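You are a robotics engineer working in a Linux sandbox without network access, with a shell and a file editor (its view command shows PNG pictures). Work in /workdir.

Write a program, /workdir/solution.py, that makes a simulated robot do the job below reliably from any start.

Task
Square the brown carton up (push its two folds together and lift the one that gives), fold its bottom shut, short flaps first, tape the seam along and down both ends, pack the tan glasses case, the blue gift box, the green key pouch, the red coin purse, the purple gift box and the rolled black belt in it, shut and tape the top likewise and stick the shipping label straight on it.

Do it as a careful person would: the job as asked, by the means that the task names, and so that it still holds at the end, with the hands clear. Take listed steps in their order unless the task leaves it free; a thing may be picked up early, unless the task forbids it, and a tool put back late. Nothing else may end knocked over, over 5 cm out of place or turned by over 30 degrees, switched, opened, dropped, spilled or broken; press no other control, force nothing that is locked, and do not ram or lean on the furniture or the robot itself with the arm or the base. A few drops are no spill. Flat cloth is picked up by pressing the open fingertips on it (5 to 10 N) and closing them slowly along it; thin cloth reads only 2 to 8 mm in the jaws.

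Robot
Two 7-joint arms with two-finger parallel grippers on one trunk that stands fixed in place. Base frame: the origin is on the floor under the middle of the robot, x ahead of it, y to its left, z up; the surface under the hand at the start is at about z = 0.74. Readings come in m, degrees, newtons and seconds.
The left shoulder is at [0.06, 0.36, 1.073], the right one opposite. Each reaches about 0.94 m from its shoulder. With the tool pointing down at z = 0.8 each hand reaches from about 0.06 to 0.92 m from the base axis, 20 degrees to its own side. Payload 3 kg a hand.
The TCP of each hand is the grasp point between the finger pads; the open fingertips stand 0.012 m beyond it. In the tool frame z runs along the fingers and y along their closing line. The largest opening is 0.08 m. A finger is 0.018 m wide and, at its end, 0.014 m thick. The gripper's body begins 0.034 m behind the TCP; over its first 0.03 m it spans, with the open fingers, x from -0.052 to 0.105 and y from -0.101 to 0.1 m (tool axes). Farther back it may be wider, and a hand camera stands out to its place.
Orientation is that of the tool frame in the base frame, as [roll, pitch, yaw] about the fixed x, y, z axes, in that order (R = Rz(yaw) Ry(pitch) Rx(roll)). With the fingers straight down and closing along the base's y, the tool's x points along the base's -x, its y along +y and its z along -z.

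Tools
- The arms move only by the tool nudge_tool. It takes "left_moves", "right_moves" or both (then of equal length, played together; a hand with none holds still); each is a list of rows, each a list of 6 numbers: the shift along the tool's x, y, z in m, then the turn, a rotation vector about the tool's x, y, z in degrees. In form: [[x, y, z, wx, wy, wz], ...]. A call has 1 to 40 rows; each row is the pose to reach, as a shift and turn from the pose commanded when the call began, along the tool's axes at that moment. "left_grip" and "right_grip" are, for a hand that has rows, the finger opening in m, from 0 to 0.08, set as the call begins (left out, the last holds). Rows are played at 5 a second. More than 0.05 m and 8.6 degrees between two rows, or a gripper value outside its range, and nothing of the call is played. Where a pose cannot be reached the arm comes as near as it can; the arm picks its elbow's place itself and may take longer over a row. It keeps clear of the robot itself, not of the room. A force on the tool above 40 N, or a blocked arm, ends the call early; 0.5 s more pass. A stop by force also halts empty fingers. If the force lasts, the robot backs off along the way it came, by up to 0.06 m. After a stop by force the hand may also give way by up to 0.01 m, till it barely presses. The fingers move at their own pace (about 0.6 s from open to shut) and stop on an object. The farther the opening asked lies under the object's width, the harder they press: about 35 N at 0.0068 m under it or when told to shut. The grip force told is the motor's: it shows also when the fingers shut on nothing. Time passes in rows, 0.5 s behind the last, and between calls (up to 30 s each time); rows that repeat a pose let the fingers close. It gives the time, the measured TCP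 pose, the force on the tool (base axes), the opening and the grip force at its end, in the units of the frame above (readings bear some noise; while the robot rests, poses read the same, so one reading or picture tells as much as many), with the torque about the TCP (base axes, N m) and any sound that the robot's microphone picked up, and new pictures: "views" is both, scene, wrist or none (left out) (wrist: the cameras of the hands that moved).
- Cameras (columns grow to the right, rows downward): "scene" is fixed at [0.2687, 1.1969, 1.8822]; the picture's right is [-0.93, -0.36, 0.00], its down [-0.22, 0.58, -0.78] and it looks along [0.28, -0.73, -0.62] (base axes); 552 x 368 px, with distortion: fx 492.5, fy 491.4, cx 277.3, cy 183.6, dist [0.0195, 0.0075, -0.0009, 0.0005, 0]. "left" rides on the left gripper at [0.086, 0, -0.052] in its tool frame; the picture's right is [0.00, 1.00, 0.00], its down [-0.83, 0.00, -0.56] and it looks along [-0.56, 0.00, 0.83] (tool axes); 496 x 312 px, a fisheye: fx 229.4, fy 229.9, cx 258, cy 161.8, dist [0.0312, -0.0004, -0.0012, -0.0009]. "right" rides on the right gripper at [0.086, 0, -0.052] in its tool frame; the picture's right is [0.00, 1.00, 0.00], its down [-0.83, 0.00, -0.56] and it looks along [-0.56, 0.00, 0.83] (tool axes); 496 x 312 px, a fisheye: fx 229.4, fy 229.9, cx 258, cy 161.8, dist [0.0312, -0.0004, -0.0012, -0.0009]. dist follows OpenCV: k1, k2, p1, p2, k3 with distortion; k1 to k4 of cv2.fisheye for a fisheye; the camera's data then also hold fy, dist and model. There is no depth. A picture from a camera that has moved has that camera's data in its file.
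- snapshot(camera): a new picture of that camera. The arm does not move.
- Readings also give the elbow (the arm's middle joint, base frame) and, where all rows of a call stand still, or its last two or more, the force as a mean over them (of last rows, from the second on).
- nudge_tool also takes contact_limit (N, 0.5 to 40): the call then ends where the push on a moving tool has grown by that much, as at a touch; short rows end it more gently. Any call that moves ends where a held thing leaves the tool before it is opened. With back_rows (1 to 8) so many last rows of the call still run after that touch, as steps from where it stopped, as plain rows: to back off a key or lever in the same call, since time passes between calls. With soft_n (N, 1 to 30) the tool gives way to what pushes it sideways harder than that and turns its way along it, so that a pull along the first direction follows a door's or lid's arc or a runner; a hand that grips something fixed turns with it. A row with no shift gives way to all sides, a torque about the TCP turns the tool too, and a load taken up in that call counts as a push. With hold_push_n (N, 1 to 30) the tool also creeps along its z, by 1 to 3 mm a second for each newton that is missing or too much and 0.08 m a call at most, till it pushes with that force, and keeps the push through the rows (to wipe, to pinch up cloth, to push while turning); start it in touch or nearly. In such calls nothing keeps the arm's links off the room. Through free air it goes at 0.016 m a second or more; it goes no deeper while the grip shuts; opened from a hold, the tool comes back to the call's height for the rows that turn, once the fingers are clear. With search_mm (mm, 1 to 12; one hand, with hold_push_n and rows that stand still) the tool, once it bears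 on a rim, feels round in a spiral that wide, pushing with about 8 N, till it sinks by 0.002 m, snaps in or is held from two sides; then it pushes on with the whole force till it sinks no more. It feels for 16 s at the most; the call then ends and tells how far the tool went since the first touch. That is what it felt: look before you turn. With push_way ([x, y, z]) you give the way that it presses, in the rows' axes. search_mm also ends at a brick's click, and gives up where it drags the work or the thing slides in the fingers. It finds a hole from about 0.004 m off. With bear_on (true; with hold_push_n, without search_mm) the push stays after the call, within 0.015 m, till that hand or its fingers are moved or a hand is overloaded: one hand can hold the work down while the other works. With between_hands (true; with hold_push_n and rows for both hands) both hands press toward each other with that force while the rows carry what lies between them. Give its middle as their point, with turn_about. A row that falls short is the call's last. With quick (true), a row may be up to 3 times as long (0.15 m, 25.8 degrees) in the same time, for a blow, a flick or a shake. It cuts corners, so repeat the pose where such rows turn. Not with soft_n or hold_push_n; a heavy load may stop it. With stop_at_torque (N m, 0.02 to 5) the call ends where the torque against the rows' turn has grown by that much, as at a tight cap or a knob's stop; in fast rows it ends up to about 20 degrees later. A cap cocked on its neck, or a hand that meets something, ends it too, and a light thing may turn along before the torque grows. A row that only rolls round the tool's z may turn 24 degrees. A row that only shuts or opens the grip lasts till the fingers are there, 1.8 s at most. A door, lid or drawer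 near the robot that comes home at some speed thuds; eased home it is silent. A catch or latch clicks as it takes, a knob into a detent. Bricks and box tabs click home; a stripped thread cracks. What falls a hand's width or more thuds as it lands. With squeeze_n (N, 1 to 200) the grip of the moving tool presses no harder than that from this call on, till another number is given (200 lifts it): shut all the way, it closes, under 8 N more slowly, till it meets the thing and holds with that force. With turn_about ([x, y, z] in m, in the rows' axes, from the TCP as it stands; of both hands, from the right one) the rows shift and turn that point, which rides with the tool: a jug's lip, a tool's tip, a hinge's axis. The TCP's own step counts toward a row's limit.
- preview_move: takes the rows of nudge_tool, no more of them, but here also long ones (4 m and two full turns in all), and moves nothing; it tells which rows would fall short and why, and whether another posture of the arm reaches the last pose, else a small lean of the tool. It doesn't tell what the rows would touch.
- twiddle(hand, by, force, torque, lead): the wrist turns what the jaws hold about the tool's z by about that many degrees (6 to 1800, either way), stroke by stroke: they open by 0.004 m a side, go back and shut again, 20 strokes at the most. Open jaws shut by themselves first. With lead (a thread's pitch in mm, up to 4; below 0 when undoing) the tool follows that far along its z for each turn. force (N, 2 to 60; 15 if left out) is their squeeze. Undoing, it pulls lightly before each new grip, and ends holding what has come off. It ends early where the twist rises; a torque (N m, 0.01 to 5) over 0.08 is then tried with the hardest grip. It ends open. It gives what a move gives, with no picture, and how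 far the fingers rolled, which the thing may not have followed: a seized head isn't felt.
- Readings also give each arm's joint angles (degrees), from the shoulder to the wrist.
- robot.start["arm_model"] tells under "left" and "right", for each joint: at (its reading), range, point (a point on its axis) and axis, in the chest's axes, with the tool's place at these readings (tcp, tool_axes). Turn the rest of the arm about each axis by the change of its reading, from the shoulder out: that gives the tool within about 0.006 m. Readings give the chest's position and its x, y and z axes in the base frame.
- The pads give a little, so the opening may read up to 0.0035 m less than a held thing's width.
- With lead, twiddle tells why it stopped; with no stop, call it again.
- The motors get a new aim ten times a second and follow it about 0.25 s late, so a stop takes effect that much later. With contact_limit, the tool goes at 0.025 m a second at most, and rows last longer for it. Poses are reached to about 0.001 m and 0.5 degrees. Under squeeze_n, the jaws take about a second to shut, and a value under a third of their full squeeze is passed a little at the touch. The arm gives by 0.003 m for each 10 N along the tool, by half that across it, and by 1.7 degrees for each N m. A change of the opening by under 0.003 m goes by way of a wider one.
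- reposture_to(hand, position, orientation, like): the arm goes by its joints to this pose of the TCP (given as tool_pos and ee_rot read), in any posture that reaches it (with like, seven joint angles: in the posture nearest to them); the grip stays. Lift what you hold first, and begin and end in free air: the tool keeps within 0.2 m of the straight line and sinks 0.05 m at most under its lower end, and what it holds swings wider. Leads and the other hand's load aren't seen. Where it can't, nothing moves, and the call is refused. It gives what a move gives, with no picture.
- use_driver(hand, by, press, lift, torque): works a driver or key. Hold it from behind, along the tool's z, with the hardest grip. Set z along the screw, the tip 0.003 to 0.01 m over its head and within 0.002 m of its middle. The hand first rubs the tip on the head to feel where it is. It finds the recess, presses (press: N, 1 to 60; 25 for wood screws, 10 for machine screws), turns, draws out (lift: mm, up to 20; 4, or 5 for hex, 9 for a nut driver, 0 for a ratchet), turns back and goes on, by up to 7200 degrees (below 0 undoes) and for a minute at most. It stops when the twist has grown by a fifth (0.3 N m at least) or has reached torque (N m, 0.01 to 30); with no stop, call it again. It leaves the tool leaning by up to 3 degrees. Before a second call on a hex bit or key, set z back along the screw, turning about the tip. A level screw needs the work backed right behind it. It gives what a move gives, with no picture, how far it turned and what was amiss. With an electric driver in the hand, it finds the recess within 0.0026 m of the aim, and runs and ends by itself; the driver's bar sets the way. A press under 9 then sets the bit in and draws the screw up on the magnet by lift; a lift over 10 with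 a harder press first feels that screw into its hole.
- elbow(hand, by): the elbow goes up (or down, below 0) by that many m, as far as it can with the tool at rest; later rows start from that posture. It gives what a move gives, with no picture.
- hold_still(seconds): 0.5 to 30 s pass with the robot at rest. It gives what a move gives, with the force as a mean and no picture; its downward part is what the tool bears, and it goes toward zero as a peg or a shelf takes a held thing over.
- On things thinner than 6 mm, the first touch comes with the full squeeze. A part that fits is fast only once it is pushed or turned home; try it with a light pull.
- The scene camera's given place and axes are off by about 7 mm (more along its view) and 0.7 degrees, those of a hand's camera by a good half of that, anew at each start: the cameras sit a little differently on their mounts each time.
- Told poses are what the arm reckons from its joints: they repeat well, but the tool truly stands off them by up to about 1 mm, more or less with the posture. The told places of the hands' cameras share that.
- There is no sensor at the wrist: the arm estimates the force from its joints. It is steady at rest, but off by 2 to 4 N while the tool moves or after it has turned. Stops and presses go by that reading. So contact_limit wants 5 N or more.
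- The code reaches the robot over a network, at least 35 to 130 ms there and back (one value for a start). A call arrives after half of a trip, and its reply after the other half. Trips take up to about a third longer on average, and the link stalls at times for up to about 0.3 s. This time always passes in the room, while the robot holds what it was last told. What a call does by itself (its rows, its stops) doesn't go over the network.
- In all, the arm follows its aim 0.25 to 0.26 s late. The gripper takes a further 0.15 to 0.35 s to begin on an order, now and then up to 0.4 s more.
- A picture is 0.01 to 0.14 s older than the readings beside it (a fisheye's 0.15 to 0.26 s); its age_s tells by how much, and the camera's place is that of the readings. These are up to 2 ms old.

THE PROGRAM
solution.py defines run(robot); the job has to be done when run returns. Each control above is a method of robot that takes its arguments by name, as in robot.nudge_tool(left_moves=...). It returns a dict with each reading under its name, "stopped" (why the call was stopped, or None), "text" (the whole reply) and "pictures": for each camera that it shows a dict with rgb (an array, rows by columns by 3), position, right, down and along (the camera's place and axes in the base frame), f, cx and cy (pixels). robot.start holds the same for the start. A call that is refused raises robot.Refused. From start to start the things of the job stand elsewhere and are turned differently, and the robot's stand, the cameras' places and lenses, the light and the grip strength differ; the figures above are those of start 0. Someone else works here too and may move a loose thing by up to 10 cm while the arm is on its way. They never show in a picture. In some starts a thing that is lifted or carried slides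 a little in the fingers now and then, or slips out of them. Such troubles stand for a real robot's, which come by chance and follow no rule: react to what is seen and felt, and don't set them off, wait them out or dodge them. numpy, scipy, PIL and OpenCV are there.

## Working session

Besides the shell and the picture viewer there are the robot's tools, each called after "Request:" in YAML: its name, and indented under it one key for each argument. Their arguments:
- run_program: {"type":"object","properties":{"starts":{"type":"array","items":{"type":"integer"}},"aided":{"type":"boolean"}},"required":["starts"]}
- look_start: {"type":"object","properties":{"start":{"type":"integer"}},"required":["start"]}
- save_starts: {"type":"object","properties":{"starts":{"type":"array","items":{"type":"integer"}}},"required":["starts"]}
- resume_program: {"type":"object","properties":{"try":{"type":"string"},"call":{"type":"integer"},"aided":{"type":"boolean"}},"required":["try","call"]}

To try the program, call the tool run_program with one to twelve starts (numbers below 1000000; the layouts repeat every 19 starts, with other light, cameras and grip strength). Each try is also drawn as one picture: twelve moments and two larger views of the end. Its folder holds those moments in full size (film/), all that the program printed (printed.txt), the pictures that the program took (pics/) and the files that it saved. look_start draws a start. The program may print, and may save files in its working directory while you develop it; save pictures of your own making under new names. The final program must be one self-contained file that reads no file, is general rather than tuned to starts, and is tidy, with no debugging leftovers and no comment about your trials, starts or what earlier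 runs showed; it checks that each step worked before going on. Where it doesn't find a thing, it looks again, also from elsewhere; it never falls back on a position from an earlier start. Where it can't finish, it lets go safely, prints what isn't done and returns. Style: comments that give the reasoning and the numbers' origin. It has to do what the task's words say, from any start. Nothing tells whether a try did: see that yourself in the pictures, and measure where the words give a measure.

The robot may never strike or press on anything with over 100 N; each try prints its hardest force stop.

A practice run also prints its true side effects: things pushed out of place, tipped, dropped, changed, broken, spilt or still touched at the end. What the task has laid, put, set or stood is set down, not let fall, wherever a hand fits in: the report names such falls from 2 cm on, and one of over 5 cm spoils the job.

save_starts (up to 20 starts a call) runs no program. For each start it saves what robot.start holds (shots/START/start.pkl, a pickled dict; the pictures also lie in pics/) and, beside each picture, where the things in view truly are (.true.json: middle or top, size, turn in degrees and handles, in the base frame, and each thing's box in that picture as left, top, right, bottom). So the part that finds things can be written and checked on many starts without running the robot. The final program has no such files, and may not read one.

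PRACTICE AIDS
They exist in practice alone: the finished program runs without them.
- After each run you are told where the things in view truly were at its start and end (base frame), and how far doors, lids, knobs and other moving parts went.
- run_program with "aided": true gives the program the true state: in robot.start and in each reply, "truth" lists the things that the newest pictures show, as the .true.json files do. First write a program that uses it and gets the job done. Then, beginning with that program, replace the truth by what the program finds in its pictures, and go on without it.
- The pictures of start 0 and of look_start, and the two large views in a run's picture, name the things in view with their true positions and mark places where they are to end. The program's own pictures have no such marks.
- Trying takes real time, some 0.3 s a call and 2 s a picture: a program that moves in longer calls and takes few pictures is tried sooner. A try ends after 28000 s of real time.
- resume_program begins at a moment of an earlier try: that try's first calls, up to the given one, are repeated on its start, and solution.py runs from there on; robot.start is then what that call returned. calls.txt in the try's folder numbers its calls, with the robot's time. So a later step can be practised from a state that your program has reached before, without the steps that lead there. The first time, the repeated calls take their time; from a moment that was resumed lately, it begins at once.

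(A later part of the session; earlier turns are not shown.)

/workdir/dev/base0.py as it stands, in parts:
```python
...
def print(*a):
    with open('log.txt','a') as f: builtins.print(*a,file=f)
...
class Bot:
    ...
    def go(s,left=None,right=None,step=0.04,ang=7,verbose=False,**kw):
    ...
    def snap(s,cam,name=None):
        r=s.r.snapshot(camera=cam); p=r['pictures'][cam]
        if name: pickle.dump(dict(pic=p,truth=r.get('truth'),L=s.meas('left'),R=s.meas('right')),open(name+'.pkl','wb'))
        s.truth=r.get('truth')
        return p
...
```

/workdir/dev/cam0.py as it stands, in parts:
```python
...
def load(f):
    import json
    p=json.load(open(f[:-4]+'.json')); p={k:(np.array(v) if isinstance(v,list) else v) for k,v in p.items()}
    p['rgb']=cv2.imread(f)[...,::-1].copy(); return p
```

```bash
cd /workdir/dev && for f in g.py e11.py e15.py e16.py e18.py e19.py e20.py e21.py e22.py e23.py last.sh mont.py crop.py reach.py lay.py; do echo "#### $f"; cat $f; done
```

```text
#### g.py
BX=pose([0.65,-0.02,0.927],rot(Z,-12))
NOSE=np.array([-0.196,-0.034,0]);RG=np.array([Z,-Y,X]).T
def G(x,z,a,y=0): return BX@at([x,y,z],rot(Z,90)@rot(X,a)@RG,NOSE)
def Lf(h,phi,r=0.055,off=0.003):
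    s=1 if h=='left' else -1; t=np.radians(phi)
    p=[0,s*(0.087-r*np.sin(t)+off*np.cos(t)),r*np.cos(t)+off*np.sin(t)]
    return BX@at(p,rot(X,-s*25)@rot(Z,-s*90)@DOWN,(-0.009 if phi<60 else 0.009,0,0.012))
#### e11.py
def run(robot):
    b=Bot(robot); RL=rot(Y,-15)@DOWN
    b.go(right=pose([0.70,-0.367,0.95],DOWN),left=BX@at([-0.06,0,0.000],RL)); b.rep('held')
    T=pose([0.697,-0.3965,0.769],DOWN)
    b.go(right=[pose([0,0,0.06])@T,T],step=0.02)
    b.go(right=b.cmd['right'],right_grip=0)
    b.go(right=[pose([0,0,0.1])@T,pose([0.70,-0.367,1.1],DOWN),pose([-0.02,-0.15,0])@G(0.16,0.03,5),G(0.16,0.03,5),G(0.155,-0.05,5)]); b.rep('ready'); print(b.last['right_joint angles'])
    tr(b,('left','right','scene'),('bottom flap','inside','tape'))
    for x in(0.137,0.132,0.127):
        b.go(right=G(x,-0.046,5)); b.rep(str(x))
    for z in(-0.03,-0.015,0.005):
        b.go(right=G(0.129,z,5),step=0.005); b.rep(str(z))
    tr(b,('scene',),('inside','tape'))
    b.go(right=[G(0.127,0.013,3),G(0.12,0.016,0),G(0.10,0.014,0)],step=0.005); b.rep('top')
    b.go(right=[G(0.07,0.014,0)],step=0.005); b.rep('top')
    tr(b,('left','scene'),('bottom flap','inside','tape'))
#### e15.py
def run(robot):
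    global BX
    b=Bot(robot); b.cmd['right']=G(0.155,-0.05,5); BX=pose([0.6475,-0.024,0.927],rot(Z,-12))
    for x in(0.14,0.134,0.13,0.126,0.122):
        b.go(right=G(x,-0.055,5)); b.rep(str(x),'R')
    for z in(-0.045,-0.035,-0.025,-0.015,-0.004):
        b.go(right=G(0.122,z,5),step=0.005); b.rep(str(z),'R')
    for x,z in((0.13,0.0),(0.131,0.007),(0.127,0.012),(0.12,0.014),(0.11,0.012),(0.09,0.012),(0.04,0.012)):
        b.go(right=G(x,z,5 if x>0.115 else 0),step=0.005); b.rep('%g %g'%(x,z),'R')
    tr(b,('scene',),('inside','tape'))
    b.go(left=[pose([0,0,0.05])@b.meas('left'),pose([0.6,0.2,1.02],rot(Z,-40)@DOWN)])
    b.go(right=G(-0.05,0.012,-20),step=0.01); b.rep('mid','R')
    b.go(left=[pose([0.75,0.2,1.02],rot(Z,-100)@DOWN),BX@look([0.124,0,-0.02],0.17,rot(Z,-150)@rot(Y,0)@DOWN)]); b.snap('left')
#### e16.py
def run(robot):
    global BX
    b=Bot(robot); BX=pose([0.6475,-0.024,0.927],rot(Z,-12)); b.cmd['right']=G(-0.05,0.012,-20); BX=pose([0.646,-0.024,0.927],rot(Z,-12))
    RL=rot(X,-35)@rot(Z,-90)@DOWN; q=(0.009,0,0.012)
    b.go(left=[BX@at([0.03,0.065,0.04],RL,q),BX@at([0.03,0.065,-0.003],RL,q)],step=0.02); b.rep('held')
    b.go(right=[G(-0.08,0.011,-35),G(-0.112,0.009,-50)],step=0.01); b.rep('end')
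    for x,z in((-0.12,0.009),(-0.128,0.012),(-0.136,0.006),(-0.138,-0.003),(-0.134,-0.004),(-0.131,-0.005),(-0.131,-0.015),(-0.131,-0.025),(-0.131,-0.035),(-0.131,-0.045),(-0.131,-0.055)):
        b.go(right=G(x,z,-55),step=0.005); b.rep('%g %g'%(x,z),'R')
    tr(b,('scene',),('inside',)); print(b.last['right_joint angles'])
    for a in(-45,-40,-35,-30,-25,-20):
        t=np.radians(90+a); d=max(0.0125,-0.011*np.cos(t)+0.0235*np.sin(t))
        b.go(right=G(-0.117-d,-0.055,a)); b.rep(str(a),'R')
        if 'snap' in (b.last.get('heard') or ''): break
    b.snap('scene')
    for k in range(1,4):
        b.go(right=G(-0.119-d-0.012*k,-0.055,a)); b.rep('pull','R')
    tr(b,('scene',),('inside','gun'))
    b.go(right=[G(-0.2,-0.05,-30),G(-0.2,0.0,-20,-0.2)])
    T=b.cmd['left']
    b.go(left=[pose([0,0,0.06])@T,pose([0.5,0.15,1.05],rot(Z,-40)@DOWN),BX@look([-0.12,0,-0.03],0.2,rot(Z,-20)@rot(Y,-35)@DOWN)]); tr(b,('left',),('inside','bottom flap'))
#### e18.py
def run(robot):
    global BX
    b=Bot(robot); BX=pose([0.646,-0.024,0.927],rot(Z,-12)); b.cmd['right']=G(-0.138,-0.003,-55)
    RL=rot(X,-35)@rot(Z,-90)@DOWN; q=(0.009,0,0.012); b.cmd['left']=BX@at([0.03,0.065,-0.003],RL,q)
    for x,z in((-0.14,-0.01),(-0.14,-0.022),(-0.137,-0.022),(-0.134,-0.022),(-0.131,-0.022),(-0.131,-0.026),(-0.131,-0.03),(-0.131,-0.04),(-0.131,-0.05)):
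        b.go(right=G(x,z,-55),step=0.005); b.rep('%g %g'%(x,z),'R')
        if b.last['right_wrist_force'][2]>4: return
    tr(b,('scene',),('inside',))
    for a in(-45,-40,-35,-30,-25,-20):
        t=np.radians(90+a); d=max(0.0125,-0.011*np.cos(t)+0.0235*np.sin(t))
        b.go(right=G(-0.119-d,-0.05,a)); b.rep(str(a),'R')
        if 'snap' in (b.last.get('heard') or '') or b.last['right_wrist_force'][2]>4: break
    b.snap('scene')
    for k in range(1,6):
        b.go(right=G(-0.119-d-0.012*k,-0.05,a)); b.rep('pull','R')
    tr(b,('scene',),('inside','gun'))
    b.go(right=[G(-0.2,-0.05,-30),G(-0.2,0.0,-20,-0.2)])
    T=b.cmd['left']
    b.go(left=[pose([0,0,0.06])@T,pose([0.5,0.15,1.05],rot(Z,-40)@DOWN),BX@look([-0.12,0,-0.03],0.2,rot(Z,-20)@rot(Y,-35)@DOWN)]); tr(b,('left',),('inside','bottom flap'))
#### e19.py
def P(h,C,roll,t,gap,up=0.01):
    s=1 if h=='left' else -1; e=0.009*np.sign(t)
    return C@pose([0,0,0],rot(Y,roll))@at([0,s*(0.089+gap),up+e],H(h,0)@rot(Y,-t),(e,0,0.012))
def run(robot):
    b=Bot(robot); T=pose([0.697,-0.3965,0.769],DOWN); HS=('left','right')
    b.go(left=[pose([0.5,0.2,1.05],rot(Z,-40)@DOWN),pose([0.6,0.25,1.05],rot(Z,-90)@DOWN)],right=[pose([0.55,-0.38,1.1],DOWN),pose([0,0,0.1])@T,pose([0,0,0.01])@T])
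    b.go(right=T); b.rep('gun down'); b.go(right=T,right_grip=0.05)
    b.go(right=[pose([0,0,0.15])@T,pose([0.6,-0.3,1.05],rot(Z,80)@DOWN)])
    C=pose([0.649,-0.024,0.876],rot(Z,-11)); up=pose([0,0,0.07])
    b.go(**{h:[pose([0,0,0.1])@P(h,C,-180,-30,0.06),P(h,C,-180,-12,0.02)] for h in HS},left_grip=0.07,right_grip=0.07); b.rep('ready'); b.snap('scene')
    b.go(**{h:P(h,C,-180,-12,-0.004) for h in HS},step=0.01); b.rep('pinch')
    C2=pose([0.67,-0.024,0.876],rot(Z,-5))
    b.go(**{h:[up@P(h,C,-180,0,-0.004)]+[up@P(h,C,r,0,-0.004) for r in range(-174,-89,6)] for h in HS},step=0.02); b.rep('half'); b.snap('scene')
    b.go(**{h:[up@P(h,C,r,0,-0.004) for r in range(-84,1,6)]+[P(h,interp(up@C,C2,s),0,30*s,-0.004) for s in np.linspace(0.2,1,5)] for h in HS},step=0.02); b.rep('over'); b.snap('scene')
    C3=pose([0,0,-0.083])@C2
    b.go(**{h:[pose([0,0,0.008])@P(h,C3,0,30,-0.004),P(h,C3,0,30,-0.004)] for h in HS},step=0.02); b.rep('set'); b.snap('scene')
    b.go(**{h:P(h,C3,0,30,0.02) for h in HS},step=0.01); b.rep('free')
    b.go(left=[pose([0,0.04,0.2])@b.cmd['left'],pose([0.68,0.2,1.06],H('left',-30,60)),look([0.67,-0.024,0.85],0.3,rot(Z,-80)@rot(Y,15)@DOWN)],right=[pose([0,-0.04,0.2])@b.cmd['right'],pose([0.68,-0.25,1.06],H('right',-30,60)),pose([0.65,-0.3,1.0],DOWN)])
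    print(b.last['left_joint angles'],b.last['right_joint angles'])
    tr(b,('left','scene'),('carton',))
#### e20.py
HS=('left','right')
def Fo(h,C,half,phi,r=0.065):
    # inner finger's pad draws the flap outward; C: frame at hinge height, y across
    s=1 if h=='left' else -1; t=np.radians(phi)
    return C@at([0,s*(half+r*np.sin(t)-0.002*np.cos(t)),r*np.cos(t)+0.002*np.sin(t)],DOWN,(0,-s*0.03,0.012))
def flare(b,C,half,top):
    up=pose([0,0,0.07])
    b.go(**{h:[up@Fo(h,C,half,-8),Fo(h,C,half,-8)] for h in HS},left_grip=0.06,right_grip=0.06)
    b.go(**{h:[Fo(h,C,half,a) for a in range(0,top+1,10)] for h in HS}); b.rep('flared')
    b.go(**{h:[Fo(h,C,half,a) for a in range(top,9,-10)]+[up@Fo(h,C,half,10)] for h in HS}); tr(b,('scene',),('top flap','inside'))
def run(robot):
    b=Bot(robot)
    b.go(left=pose([0.65,0.25,1.05],rot(Z,-95)@DOWN),right=pose([0.65,-0.25,1.05],rot(Z,85)@DOWN))
    C=pose([0.672,-0.025,0.843],rot(Z,-5)); up=pose([0,0,0.07])
    def Lo(h,phi,r=0.065):
        s=1 if h=='left' else -1; t=np.radians(phi)
        return C@at([0,s*(0.087+r*np.sin(t)-0.002*np.cos(t)),r*np.cos(t)+0.002*np.sin(t)],rot(X,-s*10)@rot(Z,-s*90)@DOWN,(0.009,0,0.012))
    b.go(**{h:[up@Lo(h,-10),Lo(h,-10)] for h in HS},left_grip=0.08,right_grip=0.08); b.rep('in')
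    b.go(**{h:[Lo(h,a) for a in range(0,71,10)] for h in HS}); b.rep('flared')
    b.go(**{h:[Lo(h,a) for a in range(70,9,-10)]+[up@Lo(h,10)] for h in HS}); tr(b,('scene',),('top flap','inside'))
    g=pose([-0.122,0,0.068],rot(Z,90)@DOWN); C2=pose([0.64,-0.03,0.843],rot(Z,-90))
    b.go(left=pose([0.62,0.36,1.05],DOWN),right=[b.cmd['right']])
    b.go(right=[up@C@g,C@g],right_grip=0.04)
    b.go(right=C@g,right_grip=0,squeeze_n=15)
    b.go(right=[interp(C,C2,s)@g for s in np.linspace(0,1,14)])
    b.go(right=C2@g,right_grip=0.04,squeeze_n=200)
    b.go(right=[up@C2@g,pose([0.62,-0.2,1.02],DOWN)])
    flare(b,pose([0.64,-0.03,0.839]),0.122,70)
    b.go(right=pose([0.62,-0.35,1.02],DOWN),left=look([0.64,-0.03,0.8],0.33,rot(Y,10)@DOWN)); tr(b,('left',),('carton',))
#### e21.py
HS=('left','right')
B=pose([0.637,-0.030,0.748],rot(Z,-0.5))
def W(x,h,sig=0,tau=15,v=0.008): return B@pose([v,x,h],rot(X,sig)@rot(Y,tau)@DOWN)
def pick(b,h,c,yaw,w,h0):
    R=rot(Z,yaw)@rot(Y,15)@DOWN; T=pose(np.array([*c,0.74+h0])+0.008*rot(Z,yaw)[:,0],R)
    b.go(**{h:[pose([0,0,0.22])@T,pose([0,0,0.05])@T],h+'_grip':min(0.08,w+0.02)})
    b.go(**{h:T},step=0.02); b.go(**{h:T,h+'_grip':0},squeeze_n=20); b.rep('grip',h[0].upper())
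    return pose([0,0,0.22])@T
def put(b,h,U,x,sig,w,h0,floor):
    z=floor+h0*np.cos(np.radians(sig))+w/2*abs(np.sin(np.radians(sig)))
    b.go(**{h:[U,W(0,0.23),W(0,0.13),W(x,0.10 if floor<0.04 else 0.12,sig),W(x,z+0.012,sig)]}); b.rep('above',h[0].upper())
    b.go(**{h:W(x,z+0.0005,sig)},contact_limit=8); b.rep('set',h[0].upper())
    b.go(**{h:b.cmd[h],h+'_grip':w+0.007})
def push(b,h,x,s,hi,to):
    b.go(**{h:[W(x,hi+0.028,s*12)]})
    b.go(**{h:[W(0,hi+0.028),W(-s*0.026,hi+0.028,-s*15)],h+'_grip':0.0}); 
    b.go(**{h:[W(-s*0.026,hi+0.002,-s*15)]},contact_limit=8); b.rep('beside',h[0].upper()); b.snap(h)
    b.go(**{h:[W(-s*0.014,hi-0.002,0)]},step=0.005,ang=3)
    g=min(0.08,2*(to-0.014+0.014)); c=to-0.014-g/2
    b.go(**{h:[W(-s*0.014,hi-0.002,0)]*3+[W(s*c,hi-0.002,0)],h+'_grip':g},step=0.005); b.rep('pushed',h[0].upper())
def out(b,h):
    b.go(**{h:[pose([0,0,0.04])@b.cmd[h],W(0,0.14),W(0,0.23)]}); tr(b,(h,),('inside','case','gift','pouch','purse','belt'))
def run(robot):
    b=Bot(robot); park=dict(left=pose([0.6,0.36,1.0],DOWN),right=pose([0.6,-0.38,1.0],DOWN))
    b.go(**park)
    for h,c,yaw,w,hi,h0,x,s,to,fl in(('right',(0.595,-0.501),97,0.04,0.022,0.018,-0.022,-1,0.068,-0.004),('left',(0.735,0.24),13,0.05,0.024,0.019,-0.022,-1,0.028,-0.004),('left',(0.737,0.368),-74,0.049,0.032,0.025,0.022,1,0.068,-0.004),
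        ('right',(0.88,-0.517),151,0.045,0.028,0.022,0.013,0,0,-0.004),('right',(0.707,-0.547),-17,0.058,0.022,0.018,0.003,0,0,0.024),('left',(0.64,0.277),0,0.056,0.03,0.023,0.0,0,0,0.046)):
        U=pick(b,h,c,yaw,w,h0); put(b,h,U,x,12*s,w,h0,fl)
        if s: push(b,h,x,s,hi,to)
        out(b,h); b.go(**{h:park[h]})
#### e22.py
HS=('left','right')
C=pose([0.637,-0.030,0.839])
def S(h,phi,r=0.055,off=0.003):
    s=1 if h=='left' else -1; t=np.radians(phi)
    p=np.array([0.028,s*(0.122-r*np.sin(t)+off*np.cos(t)),r*np.cos(t)+off*np.sin(t)])
    if phi<0: p[1:]=s*(0.125-0.085*np.sin(t)),0.055
    k=0.054 if phi<=90 else 0.04
    if phi>90: p=p+[0,s*0.014*max(0,1-(phi-90)/20),0]
    return C@at(p,DOWN,(0,-s*k,0.012))
def LF(h,phi,lean,r=0.055,off=0.003):
    s=1 if h=='left' else -1; t=np.radians(phi)
    p=[0,s*(0.087-r*np.sin(t)+off*np.cos(t)),r*np.cos(t)+off*np.sin(t)]
    return BX@at(p,rot(X,-s*lean)@rot(Z,-s*90)@DOWN,(-0.009 if phi<90-lean else 0.009,0,0.012))
def run(robot):
    global BX
    b=Bot(robot); up=pose([0,0,0.07])
    b.go(**{h:[up@S(h,-50),S(h,-50)] for h in HS},left_grip=0.08,right_grip=0.08,squeeze_n=200); b.rep()
    b.go(**{h:[S(h,a) for a in range(-40,126,5)] for h in HS}); b.rep('125'); tr(b,('scene',),('top flap','inside'))
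    robot.hold_still(seconds=20)
    b.go(**{h:[S(h,a) for a in range(120,30,-10)] for h in HS}); b.go(**{h:up@b.cmd[h] for h in HS}); tr(b,('left',),('top flap','inside'))
    B0=pose([0.637,-0.030,0.843],rot(Z,-90)); BX=pose([0.65,-0.02,0.843],rot(Z,-12))
    g=lambda a:pose([0,-0.087,0],rot(X,-a))@pose([0,0,0.072],rot(Z,180)@DOWN)
    b.go(left=pose([0.62,0.28,1.02],rot(Z,-102)@DOWN),right=[pose([0.56,-0.19,1.0],rot(Z,80)@DOWN),B0@g(-33)@pose([0,0,-0.06]),B0@g(-33)],right_grip=0.05)
    b.go(right=B0@g(-33),right_grip=0,squeeze_n=15)
    b.go(right=[B0@g(a) for a in(-25,-15,-5,0)]+[interp(B0,BX,s)@g(0) for s in np.linspace(0,1,14)]); tr(b,('scene',),('top flap','inside'))
    b.go(right=[BX@g(a) for a in(7,14,21,28,35,28,21,14,7,0)]); 
    b.go(right=BX@g(0),right_grip=0.06,squeeze_n=200); tr(b,('scene',),('top flap','inside'))
    A=lambda z:BX@at([0,-0.04,z],rot(Z,90)@DOWN)
    b.go(right=[up@BX@g(0),A(0.12)],right_grip=0.08); b.go(right=A(-0.004),step=0.02); b.rep('A'); tr(b,('scene','right'),('top flap','inside'))
    b.go(left=[up@LF('left',-50,40),LF('left',-50,40)]); b.rep()
    for lo,hi in((-40,0),(10,40),(50,90)):
        b.go(left=[LF('left',a,40,0.05) for a in range(lo,hi+1,10)]); b.rep(str(hi)); tr(b,('scene',),('top flap','inside'))
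        if b.last['stopped']: return
    b.go(right=[A(0.11),up@LF('right',-30,25),LF('right',-30,25)]+[LF('right',a,25) for a in range(-20,91,10)]); b.rep('both');  tr(b,('scene',),('top flap','inside'))
    robot.hold_still(seconds=5)
    b.go(left=[LF('left',a,40,0.05) for a in range(80,0,-10)],right=[LF('right',a,25) for a in range(80,0,-10)]); tr(b,('scene','left'),('top flap','inside','wall'))
#### e23.py
def run(robot):
    b=Bot(robot); c=np.array([0.83,0.53,0.815])
    b.go(left=[look(c,0.25,rot(Y,-20)@DOWN)]); b.snap('left')
    for t in b.truth:
        if 'shipping' in t['name']: L=pose(t['centre'],rot(Z,t['yaw']+90))
    t=23; R=rot(Y,t-90)@rot(Z,-90)@DOWN; T=L@at([-0.032,0,0],R,(0,0,0.019))
    b.go(left=[L@pose([-0.08,0,0.15],rot(Y,-20)@rot(Z,-90)@DOWN),pose([0,0,0.1])@T@pose([0,0,-0.04]),T@pose([0,0,-0.04])],left_grip=0.04,right=[pose([0.6,-0.1,1.05],DOWN),pose([0.6,0.1,1.0],rot(Z,60)@DOWN),look(c-[0.08,0,0.0],0.4,rot(Z,70)@rot(Y,-42)@DOWN)])
    print(b.last['left_joint angles'])
    b.go(left=T,step=0.01); b.rep('at','L'); b.snap('left')
    b.go(left=T,left_grip=0,squeeze_n=7); b.rep('shut','L'); tr(b,('right','left'),('label',))
    d=L[:3,:3]@[-1,0,0.3]
    for k in (0.003,0.006,0.01,0.015,0.02,0.03):
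        b.go(left=pose(d*k)@T,step=0.002); b.rep('pull','L'); tr(b,('left',),('shipping',))
    b.go(left=pose([-0.03,0,0.08])@T); tr(b,('right','left'),('label',))
    b.go(left=b.cmd['left'],left_grip=0.04); b.rep('open','L'); tr(b,('left',),('shipping',))
#### last.sh
#!/bin/bash
# last.sh npics scale cols
cd /workdir; R=$(ls -d runs/* | tail -1); cat $R/log.txt; tail -1 $R/calls.txt; python3 dev/mont.py v/a.png ${2:-0.8} ${3:-4} $(ls $R/pics/*.png | tail -${1:-4}); date
#### mont.py
import sys,glob,numpy as np,cv2
# usage: mont.py out scale cols files...   (wrist pictures are turned upright)
out,sc,cols=sys.argv[1],float(sys.argv[2]),int(sys.argv[3]); ims=[]
for f in sys.argv[4:]:
    im=cv2.imread(f)
    if ('_left' in f or '_right' in f) : im=im[::-1,::-1]
    im=cv2.resize(im,None,fx=sc,fy=sc,interpolation=cv2.INTER_CUBIC if sc>1 else cv2.INTER_AREA)
    cv2.putText(im,f.split('/')[-1][:-4],(5,16),0,0.55,(0,255,255),1,cv2.LINE_AA); ims.append(im)
H=max(i.shape[0] for i in ims);W=max(i.shape[1] for i in ims); rows=-(-len(ims)//cols)
M=np.zeros((rows*H,cols*W,3),np.uint8)
for k,im in enumerate(ims): M[k//cols*H:k//cols*H+im.shape[0],k%cols*W:k%cols*W+im.shape[1]]=im
cv2.imwrite(out,M)
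#### crop.py
import cv2,sys,numpy as np,glob
# crop.py run cols size  n:x:y:r ...   (coordinates as in the montage at scale 1: wrist pictures turned 180)
R=sorted(glob.glob('runs/%s*'%sys.argv[1]))[-1]; cols=int(sys.argv[2]); S=int(sys.argv[3]); o=[]
for a in sys.argv[4:]:
    n,x,y,r=a.split(':'); x,y,r=int(x),int(y),int(r); f=glob.glob(R+'/pics/%s*.png'%n)[0]; im=cv2.imread(f)
    if 'scene' not in f: im=im[::-1,::-1]
    im=cv2.copyMakeBorder(im,r,r,r,r,0); o.append(cv2.resize(im[y:y+2*r,x:x+2*r],(S,S),interpolation=cv2.INTER_CUBIC))
while len(o)%cols: o.append(o[0]*0)
cv2.imwrite('v/a.png',np.vstack([np.hstack(o[i:i+cols]) for i in range(0,len(o),cols)]))
#### reach.py
import sys; sys.path.insert(0,'dev')
exec(open('dev/base0.py').read()); print=builtins.print
import json,glob
def things(s):
    d={}
    for f in sorted(glob.glob('shots/%d/pics/*.true.json'%s)):
        for t in json.load(open(f))['things']: d[t['name']]=t
    return d
IT=['tan glasses case','red coin purse','rolled black belt','blue gift box','green key pouch','purple gift box','shipping label','red tape gun']
if __name__=='__main__':
  for s in range(19):
    d=things(s); o='%2d'%s
    for n in IT:
        if n not in d: o+=' |      --      '; continue
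        t=d[n]; c=np.array(t['centre']); v=c[:2]-[0.06,0.36*np.sign(c[1])]
        o+=' |%3d %3d r%2d %3d'%(c[0]*100,c[1]*100,np.linalg.norm(v)*100,(t['yaw']-np.degrees(np.arctan2(v[1],v[0]))+90)%180-90)
    print(o)
#### lay.py
import json,glob,numpy as np,cv2
def things(s):
    d={}
    for f in sorted(glob.glob(f'/workdir/shots/{s}/pics/*.true.json')):
        for t in json.load(open(f))['things']: d[t['name']]=t
    if 'brown carton' not in d:
        t=d['brown carton inside'];a=np.radians(t['yaw']+90);d['brown carton']=dict(yaw=t['yaw'],centre=list(np.array(t['top'])+.045*np.array([np.cos(a),np.sin(a),0])))
    return d
if __name__=='__main__':
    ims=[]
    for s in range(19):
        d=things(s); S=260; im=np.full((170,400,3),255,np.uint8)
        px=lambda p:(int(200-p[1]*S),int(165-(p[0]-0.45)*S))
        def rect(c,l,w,yaw,col):
            a=np.radians(yaw);u=np.array([np.cos(a),np.sin(a)]);v=np.array([-u[1],u[0]])
            cv2.fillPoly(im,[np.array([px(np.array(c[:2])+u*l/2*i+v*w/2*j) for i,j in((1,1),(1,-1),(-1,-1),(-1,1))])],col,cv2.LINE_AA);return u,v
        for x in(0.54,0.7,1.0): cv2.line(im,px((x,.75)),px((x,-.75)),(200,200,200))
        for y in(-.4,-.2,0,.2,.4): cv2.line(im,px((.5,y)),px((1.05,y)),(200,200,200))
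        c=d['brown carton'];u,v=rect(c['centre'],.24,.1,c['yaw'],(0,0,0));m=np.array(c['centre'][:2])+u*.085
        rect(m,.41,.268,c['yaw'],(140,190,220));rect(m,.41,.1,c['yaw'],(100,150,190))
        for n,col in(('tan glasses case',(0,140,255)),('blue gift box',(255,0,0)),('green key pouch',(0,160,0)),('red coin purse',(0,0,255)),('purple gift box',(200,0,160)),('rolled black belt',(0,0,0))):
            if n in d: rect(d[n]['centre'],*d[n]['size'][:2],d[n]['yaw'],col)
        if 'shipping label' in d:
            l=d['shipping label'];u,v=rect(l['centre'],.076,.114,l['yaw'],(0,0,0));rect(np.array(l['centre'][:2])+v*.026,.11,.12,l['yaw'],(80,80,80));rect(l['centre'],.076,.114,l['yaw'],(220,220,220))
        if 'red tape gun' in d:
            g=d['red tape gun'];a=np.radians(g['yaw']);u=np.array([np.cos(a),np.sin(a)]);v=np.array([-u[1],u[0]]);o=np.array(g['centre'][:2])-.052*u-.017*v
            rect(o-.04*u,.12,.022,g['yaw'],(60,60,220));cv2.circle(im,px(o+.089*u+.026*v),int(.055*S),(40,100,180),-1);cv2.circle(im,px(o+.196*u-.034*v),4,(0,0,0),-1)
        cv2.putText(im,str(s),(3,18),0,.6,(0,0,0),2);cv2.rectangle(im,(0,0),(399,169),(0,0,0));ims.append(im)
    ims.append(ims[0]*0+255)
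    cv2.imwrite('/workdir/v/a.png',np.vstack([np.hstack(ims[i:i+4]) for i in range(0,20,4)]))
```

```bash
cd /workdir && ls shots/2 shots/2/pics && python3 -c "
import json
d=json.load(open('shots/2/pics/'+[f for f in __import__('os').listdir('shots/2/pics') if 'scene' in f and 'true' in f][0]))
for t in d['things']: print(t)
"; ls runs; cat runs/032_start2/printed.txt | tail -20
```

```text
shots/2:
pics
start.pkl

shots/2/pics:
000_left.json
000_left.png
000_left.true.json
000_right.json
000_right.png
000_right.true.json
000_scene.json
000_scene.png
000_scene.true.json
{'name': 'brown carton', 'centre': [0.738, 0.035, 0.742], 'size': [0.24, 0.101, 0.004], 'yaw': -90.0, 'tilt': 0, 'foot_top_z': [0.74, 0.743], 'box': [252, 181, 323, 236]}
{'name': 'tan glasses case', 'centre': [0.737, 0.368, 0.756], 'size': [0.134, 0.049, 0.032], 'yaw': 106.0, 'tilt': 0, 'foot_top_z': [0.74, 0.772], 'box': [206, 269, 251, 348]}
{'name': 'brown carton inside', 'top': [0.693, 0.035, 0.828], 'size': [0.228, 0.158], 'yaw': -90.0}
{'name': 'blue gift box', 'centre': [0.707, -0.547, 0.751], 'size': [0.095, 0.058, 0.022], 'yaw': -17.0, 'tilt': 0, 'foot_top_z': [0.74, 0.762], 'box': [347, 69, 383, 90]}
{'name': 'green key pouch', 'centre': [0.595, -0.501, 0.751], 'size': [0.084, 0.04, 0.022], 'yaw': 97.0, 'tilt': 0, 'foot_top_z': [0.74, 0.762], 'box': [389, 81, 397, 101]}
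{'name': 'red coin purse', 'centre': [0.735, 0.24, 0.752], 'size': [0.074, 0.05, 0.024], 'yaw': -167.0, 'tilt': 0, 'foot_top_z': [0.74, 0.764], 'box': [238, 241, 281, 270]}
{'name': 'purple gift box', 'centre': [0.88, -0.517, 0.754], 'size': [0.07, 0.045, 0.028], 'yaw': 151.0, 'tilt': 0, 'foot_top_z': [0.74, 0.768], 'box': [297, 65, 322, 83]}
{'name': 'rolled black belt', 'centre': [0.64, 0.277, 0.755], 'size': [0.056, 0.056, 0.03], 'yaw': 103.0, 'tilt': 0, 'foot_top_z': [0.74, 0.77], 'box': [285, 266, 317, 301]}
{'name': 'shipping label', 'centre': [0.848, 0.3, 0.815], 'size': [0.076, 0.114, 0.0], 'yaw': -90.0, 'tilt': 0, 'foot_top_z': [0.814, 0.816], 'box': [150, 217, 226, 263]}
{'name': 'brown carton right bottom flap', 'centre': [0.648, -0.17, 0.745], 'handles': [[0.613, -0.143, 0.744]], 'moves': 'turns', 'axis': [0.0, 1.0, -0.03], 'pivot': [0.691, -0.17, 0.745], 'now': -0.0, 'shut_open': [90.0, 0.0]}
{'name': 'brown carton back bottom flap', 'centre': [0.644, -0.135, 0.752], 'handles': [[0.609, -0.174, 0.752]], 'moves': 'turns', 'axis': [0.0, -1.0, 0.0], 'pivot': [0.687, -0.135, 0.752], 'now': 0.0, 'shut_open': [90.0, 0.0], 'box': [323, 128, 380, 189]}
{'name': 'brown carton left bottom flap', 'centre': [0.648, 0.07, 0.749], 'handles': [[0.613, 0.043, 0.75]], 'moves': 'turns', 'axis': [0.0, -1.0, 0.03], 'pivot': [0.691, 0.07, 0.749], 'now': 0.0, 'shut_open': [90.0, 0.0], 'box': [297, 181, 357, 244]}
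{'name': 'brown carton back wall', 'centre': [0.738, -0.135, 0.752], 'moves': 'turns', 'axis': [-1.0, 0.0, 0.0], 'pivot': [0.738, -0.255, 0.75], 'now': 178.0, 'shut_open': [90.0, 0.0], 'box': [281, 120, 348, 182]}
{'name': 'brown carton front bottom flap', 'centre': [0.644, 0.035, 0.742], 'handles': [[0.609, 0.074, 0.742]], 'moves': 'turns', 'axis': [0.0, 1.0, 0.0], 'pivot': [0.687, 0.035, 0.742], 'now': 0.0, 'shut_open': [90.0, 0.0], 'box': [299, 175, 365, 245]}
{'name': 'red tape gun', 'centre': [0.752, -0.35, 0.769], 'size': [0.307, 0.125, 0.058], 'yaw': 0.0, 'tilt': 0, 'foot_top_z': [0.74, 0.798], 'handles': [[0.658, -0.367, 0.769]], 'box': [289, 75, 391, 118]}
{'name': 'brown carton left wall', 'centre': [0.738, 0.07, 0.749], 'moves': 'turns', 'axis': [-1.0, 0.0, 0.0], 'pivot': [0.738, -0.015, 0.75], 'now': 2.0, 'shut_open': [90.0, 0.0], 'box': [254, 172, 321, 233]}
002_start2
003_start2
003_start3
004_start15
004_start2
005_start15
005_start2
006_start2
007_start15
008_start15
009_start15
010_start15
011_start2
012_start11
012_start18
013_start2
014_start15
014_start2
015_start2
016_start2
017_start2
018_start2
019_start2
020_start2
021_start2
022_start2
023_start2
024_start2
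025_start2
026_start2
027_start2
028_start2
029_start2
030_start2
031_start2
032_start2
033_start2
034_start15
035_start4
```

View /workdir/start0/pics/000_scene.png

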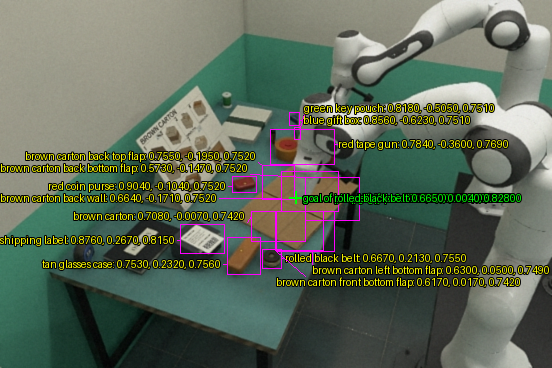

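```bash
cd /workdir && python3 dev/lay.py && python3 dev/reach.py
```

```text
 0 | 75  23 r70 -84 | 90 -10 r88  26 | 66  21 r62 -33 | 85 -62 r83 -11 | 81 -50 r77 -51 | 62 -57 r60  79 | 87  26 r82  84 | 78 -36 r72  -8
 1 | 61  36 r55 -32 | 82  29 r76  12 | 62  24 r57   5 | 78 -38 r72   1 | 62 -43 r57 -79 | 92 -46 r86  59 | 79  42 r73  70 | 73 -26 r67 -11
 2 | 73  36 r67 -74 | 73  24 r68  23 | 64  27 r58 -68 | 70 -54 r67   0 | 59 -50 r55 -68 | 88 -51 r83 -18 | 84  30 r79 -85 | 75 -35 r69   0
 3 | 57  37 r51 -77 | 75  23 r70 -51 | 68  41 r63 -62 | 78 -56 r75  40 | 66 -49 r61 -60 | 91 -51 r86  48 | 84  30 r79 -85 | 75 -35 r69   0
 4 | 71  69 r73  54 | 62  45 r57 -46 | 87  68 r87  79 | 77 -29 r71  19 | 60 -24 r55  54 | 92 -23 r87  35 | 83  53 r79  70 | 75  -8 r74 -29
 5 | 70  57 r67 -13 | 74  37 r68  -3 | 63  40 r57 -83 | 82 -37 r76  70 | 69 -30 r63  -6 | 92 -34 r86   0 | 86  40 r80  88 | 72 -17 r69 -10
 6 | 77  43 r72   8 | 74  28 r68  79 | 65  30 r59  58 | 78 -51 r73 -59 | 92 -52 r87  45 | 61 -51 r57 -82 | 84  28 r79 -83 | 72 -28 r66   8
 7 | 84  69 r84  67 | 60  42 r55 -66 | 66  57 r64 -30 | 77 -28 r71 -18 | 64 -26 r59 -63 | 93 -23 r88  61 | 87  54 r83  49 | 76  -9 r75 -18
 8 | 86  56 r83 -14 | 90  23 r85  49 | 66  41 r60 -62 | 89 -34 r83 -29 | 65 -31 r59 -16 | 75 -44 r70  22 | 78  44 r73  82 |      --      
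 9 | 74  47 r69  50 | 91  23 r86   9 | 62  40 r56  13 | 79 -39 r73  85 | 67 -42 r61 -37 | 93 -32 r87 -78 | 85  39 r79  84 | 72 -23 r67 -15
10 | 68  50 r64   0 | 88  22 r83  85 | 67  35 r61 -14 | 77 -43 r72  68 | 59 -41 r53   0 | 89 -41 r83 -73 | 76  36 r70 -82 | 79 -25 r74   8
11 | 60  57 r58  35 | 74  36 r68 -32 | 61  44 r56 -25 | 79 -34 r73  28 | 67 -40 r61 -76 | 91 -33 r85  64 | 84  45 r79  83 | 75 -20 r71 -13
12 | 62  50 r57  78 | 93  26 r88  57 | 75  41 r69   8 | 76 -32 r70  -5 | 68 -40 r62  -8 | 88 -38 r82 -35 | 84  45 r79  83 | 75 -20 r71 -13
13 | 64  49 r59  18 | 69  33 r63  26 | 59  31 r53  22 | 71 -38 r65 -23 | 58 -38 r52  51 | 83 -38 r77  -9 | 82  35 r76 -81 | 71 -22 r67 -21
14 | 59  48 r54  71 | 73  55 r69  -7 | 71  41 r65  65 | 69 -40 r63  52 | 64 -31 r58  -3 | 82 -33 r76  37 | 85  48 r80  63 | 73 -19 r68  -8
15 | 60  48 r56 -89 | 73  46 r68  30 | 61  35 r55 -42 | 81 -48 r76   6 | 60 -43 r54  83 | 91 -47 r86  88 | 84  35 r78 -89 | 75 -30 r69  -4
16 | 71  36 r65  70 | 59  32 r53 -82 | 60  54 r57 -85 | 63 -45 r58 -89 | 74 -41 r68  -2 | 91 -45 r86  47 | 83  42 r77  74 |      --      
17 | 67  57 r64  85 | 93  27 r88  78 | 69  43 r63  28 | 89 -33 r83 -50 | 62 -35 r56  38 | 74 -32 r68 -86 | 85  45 r80 -81 | 79 -16 r76 -18
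18 | 81  47 r75   8 | 62  45 r57   6 | 62  33 r56 -86 | 78 -48 r73  82 | 62 -49 r58  47 | 89 -49 r84 -12 | 84  35 r78 -89 | 75 -30 r69  -4
```

View /workdir/v/a.png

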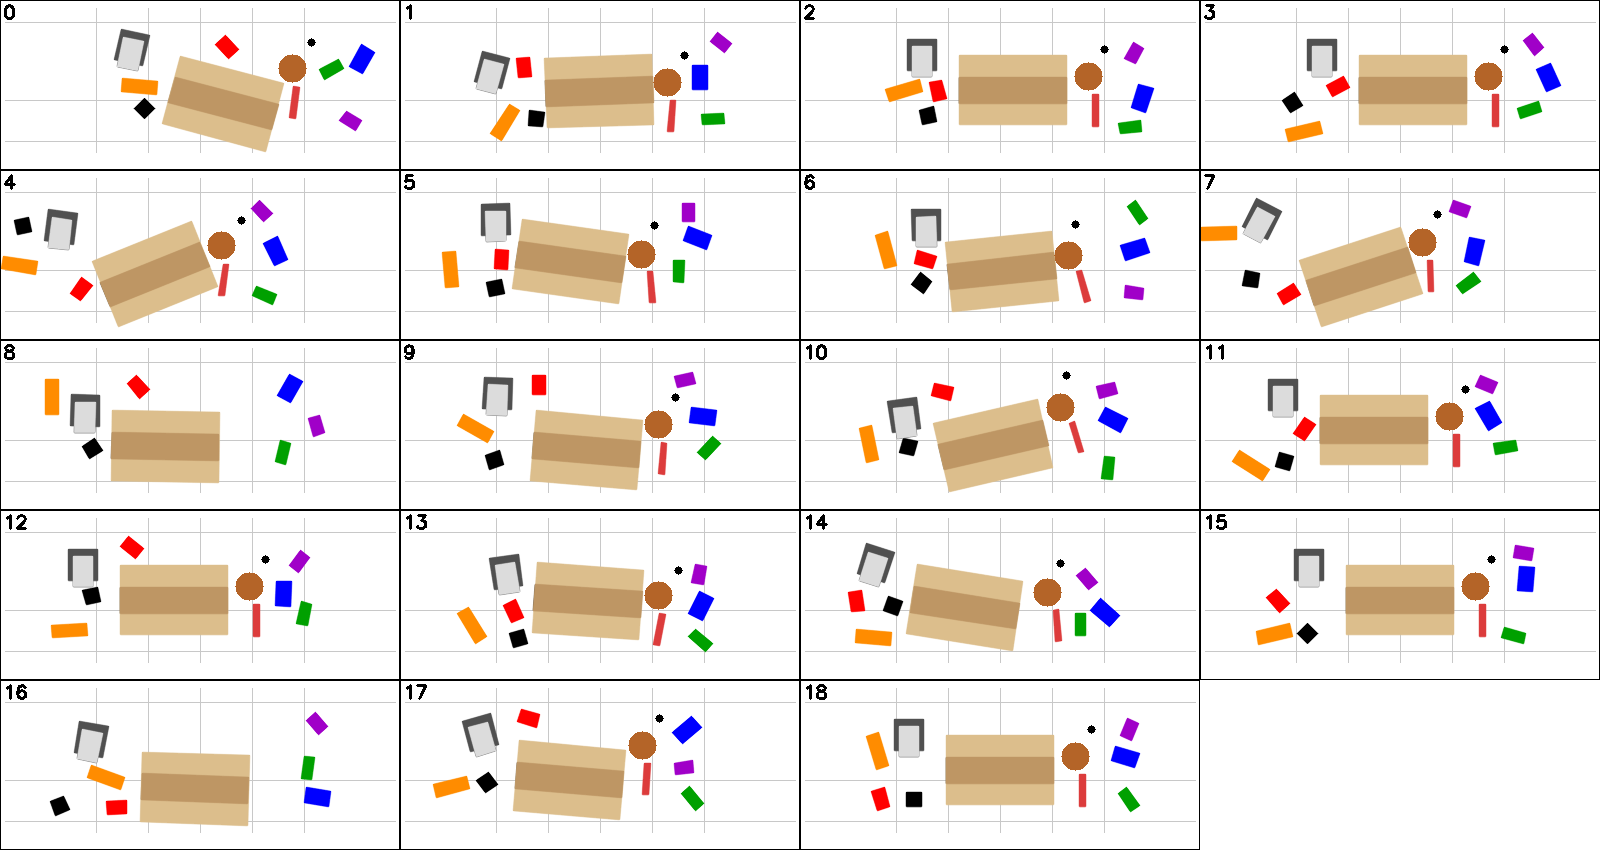

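```bash
mkdir -p /workdir/src && cd /workdir/src && cat > a_geometry.py <<'EOF'
"""Erect a flat carton, tape its bottom, pack six things, tape its top and label it.

Lengths are in m, angles in degrees, forces in N; a pose is a 4 x 4 matrix in the base frame.
Every place comes from the hand cameras: models of known size are fitted to the outlines in
the pictures, and each thing is looked at again just before it is touched.
"""
from itertools import product

import cv2
import numpy as np
from scipy.optimize import least_squares
from scipy.spatial import ConvexHull
from scipy.spatial.transform import Rotation

# ---------------------------------------------------------------------------- geometry

X, Y, Z = np.eye(3)
DOWN = np.diag([-1.0, 1.0, -1.0])       # fingers down, closing along y, camera toward the robot
HANDS = ("left", "right")
SIDE = {"left": 1, "right": -1}
OTHER = {"left": "right", "right": "left"}
TABLE = 0.74
TIP = 0.012                             # the fingertips stand this far beyond the TCP
FINGER_HALF_WIDTH = 0.009
FINGER_THICKNESS = 0.014


class Trouble(Exception):
    """A step did not work; the text says what was seen or felt."""


def rot(axis, degrees):
    return Rotation.from_rotvec(np.asarray(axis, float) * np.radians(degrees)).as_matrix()


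def pose(position=(0, 0, 0), rotation=np.eye(3)):
    result = np.eye(4)
    result[:3, :3], result[:3, 3] = rotation, position
    return result


def shift(x=0.0, y=0.0, z=0.0):
    return pose((x, y, z))


def level(x, y, yaw, z=TABLE):
    """The pose of something that stands level."""
    c, s = np.cos(np.radians(yaw)), np.sin(np.radians(yaw))
    return np.array([[c, -s, 0, x], [s, c, 0, y], [0, 0, 1, z], [0, 0, 0, 1]])


def at(place, rotation, point=(0, 0, TIP)):
    """The tool pose that brings a point of the tool to a place."""
    return pose(np.asarray(place, float) - rotation @ np.asarray(point, float), rotation)


def apply(frame, points):
    return np.asarray(points, float) @ frame[:3, :3].T + frame[:3, 3]


def inverse(frame):
    return pose(-frame[:3, :3].T @ frame[:3, 3], frame[:3, :3].T)


def turn_vector(rotation):
    return cv2.Rodrigues(np.ascontiguousarray(rotation))[0].ravel()


def between(a, b, share):
    turn = cv2.Rodrigues(turn_vector(a[:3, :3].T @ b[:3, :3]) * share)[0]
    return pose(a[:3, 3] * (1 - share) + b[:3, 3] * share, a[:3, :3] @ turn)


def apart(a, b):
    """Distance and angle between two poses."""
    return (np.linalg.norm(a[:3, 3] - b[:3, 3]),
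            np.degrees(np.linalg.norm(turn_vector(a[:3, :3].T @ b[:3, :3]))))


def steps_needed(a, b, step, turn):
    distance, angle = apart(a, b)
    return max(1, int(np.ceil(max(distance / step, angle / turn) - 1e-6)))


def wrap(degrees, period=360):
    return (degrees + period / 2) % period - period / 2


def sweep(start, end, step):
    """Evenly spaced values from start to end, both included, at most step apart."""
    return np.linspace(start, end, int(np.ceil(abs(end - start) / step)) + 1)


def sin(degrees):
    return np.sin(np.radians(degrees))


def cos(degrees):
    return np.cos(np.radians(degrees))


EOF
cd /workdir; python3 - <<'EOF'
import pickle,json,glob,numpy as np
z=set()
for s in range(38):
    d=pickle.load(open(f'shots/{s}/start.pkl','rb'))
    for f in glob.glob(f'shots/{s}/pics/*.true.json'):
        for t in json.load(open(f))['things']:
            if t['name'] in('red tape gun','brown carton','blue gift box'): z.add((t['name'],tuple(t['foot_top_z']),tuple(t['size'])))
    if s<19: print(s,np.round(d['left_tool_pos'],2),np.round(d['right_tool_pos'],2),np.round(d['left_ee_rot']),np.round(d['right_ee_rot']),d['chest position'])
print(z)
names={}
for f in glob.glob('shots/2/pics/*.true.json')+glob.glob('shots/3/pics/*.true.json'):
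    for t in json.load(open(f))['things']:
        if 'carton' not in t['name']: names[t['name']]=t
for n,t in names.items(): print(n,t.get('centre'),t.get('size'))
EOF
tail -3 runs/032_start2/calls.txt; ls -la --time-style=full-iso runs/032_start2 runs/031_start2 | head -30; ls runs/032_start2/pics | head
```

```text
0 [0.56 0.17 1.04] [ 0.61 -0.32  1.01] [180.   0. 180.] [-180.    0.  180.] [-0.0001, -0.0001, 1.0731]
1 [0.55 0.22 1.02] [ 0.51 -0.19  1.05] [-180.    0.  180.] [-180.    0.  180.] [0.0001, -0.0, 1.073]
2 [0.49 0.19 1.05] [ 0.46 -0.26  0.98] [-180.    0. -180.] [-180.    0. -180.] [0.0001, -0.0001, 1.0729]
3 [0.49 0.23 1.  ] [ 0.54 -0.26  1.01] [ 180.    0. -180.] [-180.    0. -180.] [-0.0002, -0.0001, 1.073]
4 [0.42 0.43 1.  ] [ 0.48 -0.07  1.  ] [180.   0. 180.] [-180.    0.  180.] [-0.0002, 0.0001, 1.073]
5 [0.45 0.31 1.08] [ 0.51 -0.08  0.98] [180.   0. 180.] [180.   0. 180.] [0.0, 0.0001, 1.073]
6 [0.54 0.23 1.08] [ 0.53 -0.24  1.05] [180.   0. 180.] [-180.   -0. -180.] [-0.0, -0.0002, 1.0728]
7 [0.4  0.39 1.07] [ 0.58 -0.02  0.98] [ 180.    0. -180.] [180.   0. 180.] [0.0, -0.0, 1.073]
8 [0.51 0.31 1.06] [ 0.48 -0.06  1.01] [180.   0. 180.] [180.   0. 180.] [-0.0001, -0.0001, 1.0729]
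9 [0.58 0.36 0.99] [ 0.67 -0.16  1.  ] [ 180.    0. -180.] [180.   0. 180.] [0.0, -0.0002, 1.0732]
10 [0.49 0.24 1.07] [ 0.64 -0.14  1.06] [-180.    0.  180.] [ 180.    0. -180.] [0.0, 0.0001, 1.0733]
11 [0.52 0.37 1.02] [ 0.54 -0.16  1.05] [-180.    0. -180.] [180.   0. 180.] [0.0002, -0.0, 1.0731]
12 [0.53 0.37 1.05] [ 0.52 -0.08  0.98] [-180.    0. -180.] [180.   0. 180.] [-0.0001, -0.0001, 1.0731]
13 [0.49 0.26 1.06] [ 0.61 -0.23  1.03] [ 180.    0. -180.] [-180.    0.  180.] [-0.0, -0.0, 1.073]
14 [0.44 0.38 1.05] [ 0.53 -0.12  0.98] [ 180.    0. -180.] [ 180.    0. -180.] [0.0002, -0.0, 1.0729]
15 [0.52 0.22 1.06] [ 0.61 -0.14  1.05] [ 180.    0. -180.] [180.   0. 180.] [-0.0, -0.0001, 1.0728]
16 [0.56 0.32 0.98] [ 0.52 -0.1   1.01] [180.   0. 180.] [ 180.    0. -180.] [-0.0002, -0.0, 1.0731]
17 [0.46 0.33 1.07] [ 0.48 -0.06  0.98] [ 180.    0. -180.] [-180.    0.  180.] [0.0001, -0.0002, 1.0727]
18 [0.58 0.37 1.04] [ 0.52 -0.14  0.99] [-180.    0.  180.] [-180.    0. -180.] [-0.0001, -0.0, 1.073]
{('brown carton', (0.74, 0.743), (0.24, 0.101, 0.004)), ('blue gift box', (0.74, 0.762), (0.095, 0.058, 0.022)), ('red tape gun', (0.74, 0.798), (0.307, 0.125, 0.058))}
tan glasses case [0.579, 0.37, 0.756] [0.134, 0.049, 0.032]
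blue gift box [0.787, -0.57, 0.751] [0.095, 0.058, 0.022]
green key pouch [0.662, -0.498, 0.751] [0.084, 0.04, 0.022]
red coin purse [0.751, 0.237, 0.752] [0.074, 0.05, 0.024]
purple gift box [0.914, -0.513, 0.754] [0.07, 0.045, 0.028]
rolled black belt [0.689, 0.413, 0.755] [0.056, 0.056, 0.03]
shipping label [0.848, 0.3, 0.815] [0.076, 0.114, 0.0]
red tape gun [0.752, -0.35, 0.769] [0.307, 0.125, 0.058]
253 492.9 s nudge_tool
254 493.0 s snapshot
255 496.4 s nudge_tool
runs/031_start2:
total 1272
drwxr-xr-x  4 agent agent    4096 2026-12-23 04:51:09.586211248 +0000 .
drwxr-xr-x 41 agent agent    4096 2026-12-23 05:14:44.734147696 +0000 ..
-rw-r--r--  1 agent agent    3910 1970-01-01 00:00:00.000000000 +0000 calls.txt
drwxr-xr-x  2 agent agent    4096 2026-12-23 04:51:09.574211249 +0000 film
-rw-r--r--  1 agent agent 1263352 1970-01-01 00:00:00.000000000 +0000 film.png
-rw-r--r--  1 agent agent     655 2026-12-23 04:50:51.118212078 +0000 log.txt
drwxr-xr-x  2 agent agent    4096 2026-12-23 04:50:51.108952384 +0000 pics
-rw-r--r--  1 agent agent       0 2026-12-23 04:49:32.862173149 +0000 printed.txt
-rw-r--r--  1 agent agent    8285 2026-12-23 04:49:32.333786395 +0000 solution.py

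runs/032_start2:
total 1380
drwxr-xr-x  4 agent agent    4096 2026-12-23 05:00:35.334185841 +0000 .
drwxr-xr-x 41 agent agent    4096 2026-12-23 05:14:44.734147696 +0000 ..
-rw-r--r--  1 agent agent    5571 1970-01-01 00:00:00.000000000 +0000 calls.txt
drwxr-xr-x  2 agent agent    4096 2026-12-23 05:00:35.322185842 +0000 film
-rw-r--r--  1 agent agent 1370300 1970-01-01 00:00:00.000000000 +0000 film.png
-rw-r--r--  1 agent agent    3859 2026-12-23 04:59:43.662188162 +0000 log.txt
drwxr-xr-x  2 agent agent    4096 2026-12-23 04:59:43.654914601 +0000 pics
-rw-r--r--  1 agent agent       0 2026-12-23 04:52:50.247271236 +0000 printed.txt
-rw-r--r--  1 agent agent    8445 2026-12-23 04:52:49.705859758 +0000 solution.py
233_left.json
233_left.png
245_right.json
245_right.png
249_right.json
249_right.png
261_left.json
261_left.png
266_left.json
266_left.png
```

```bash
cd /workdir && cat > dev/e24.py <<'EOF'
def run(robot):
    b=Bot(robot)
    b.go(left=pose([0.58,0.48,1.08],DOWN),right=pose([0.56,-0.06,1.08],DOWN),views='wrist')
    b.snap('left'); b.snap('right')
    b.go(left=pose([0.56,0.14,1.08],DOWN),right=pose([0.58,-0.42,1.08],DOWN),views='wrist')
    b.go(left=pose([0.70,0.27,1.08],rot(Z,-90)@DOWN),right=pose([0.70,-0.20,1.08],rot(Z,90)@DOWN),views='wrist')
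    print(b.last['text'])
EOF
cat dev/base0.py dev/e24.py > solution.py
```

```text
(no output)
```

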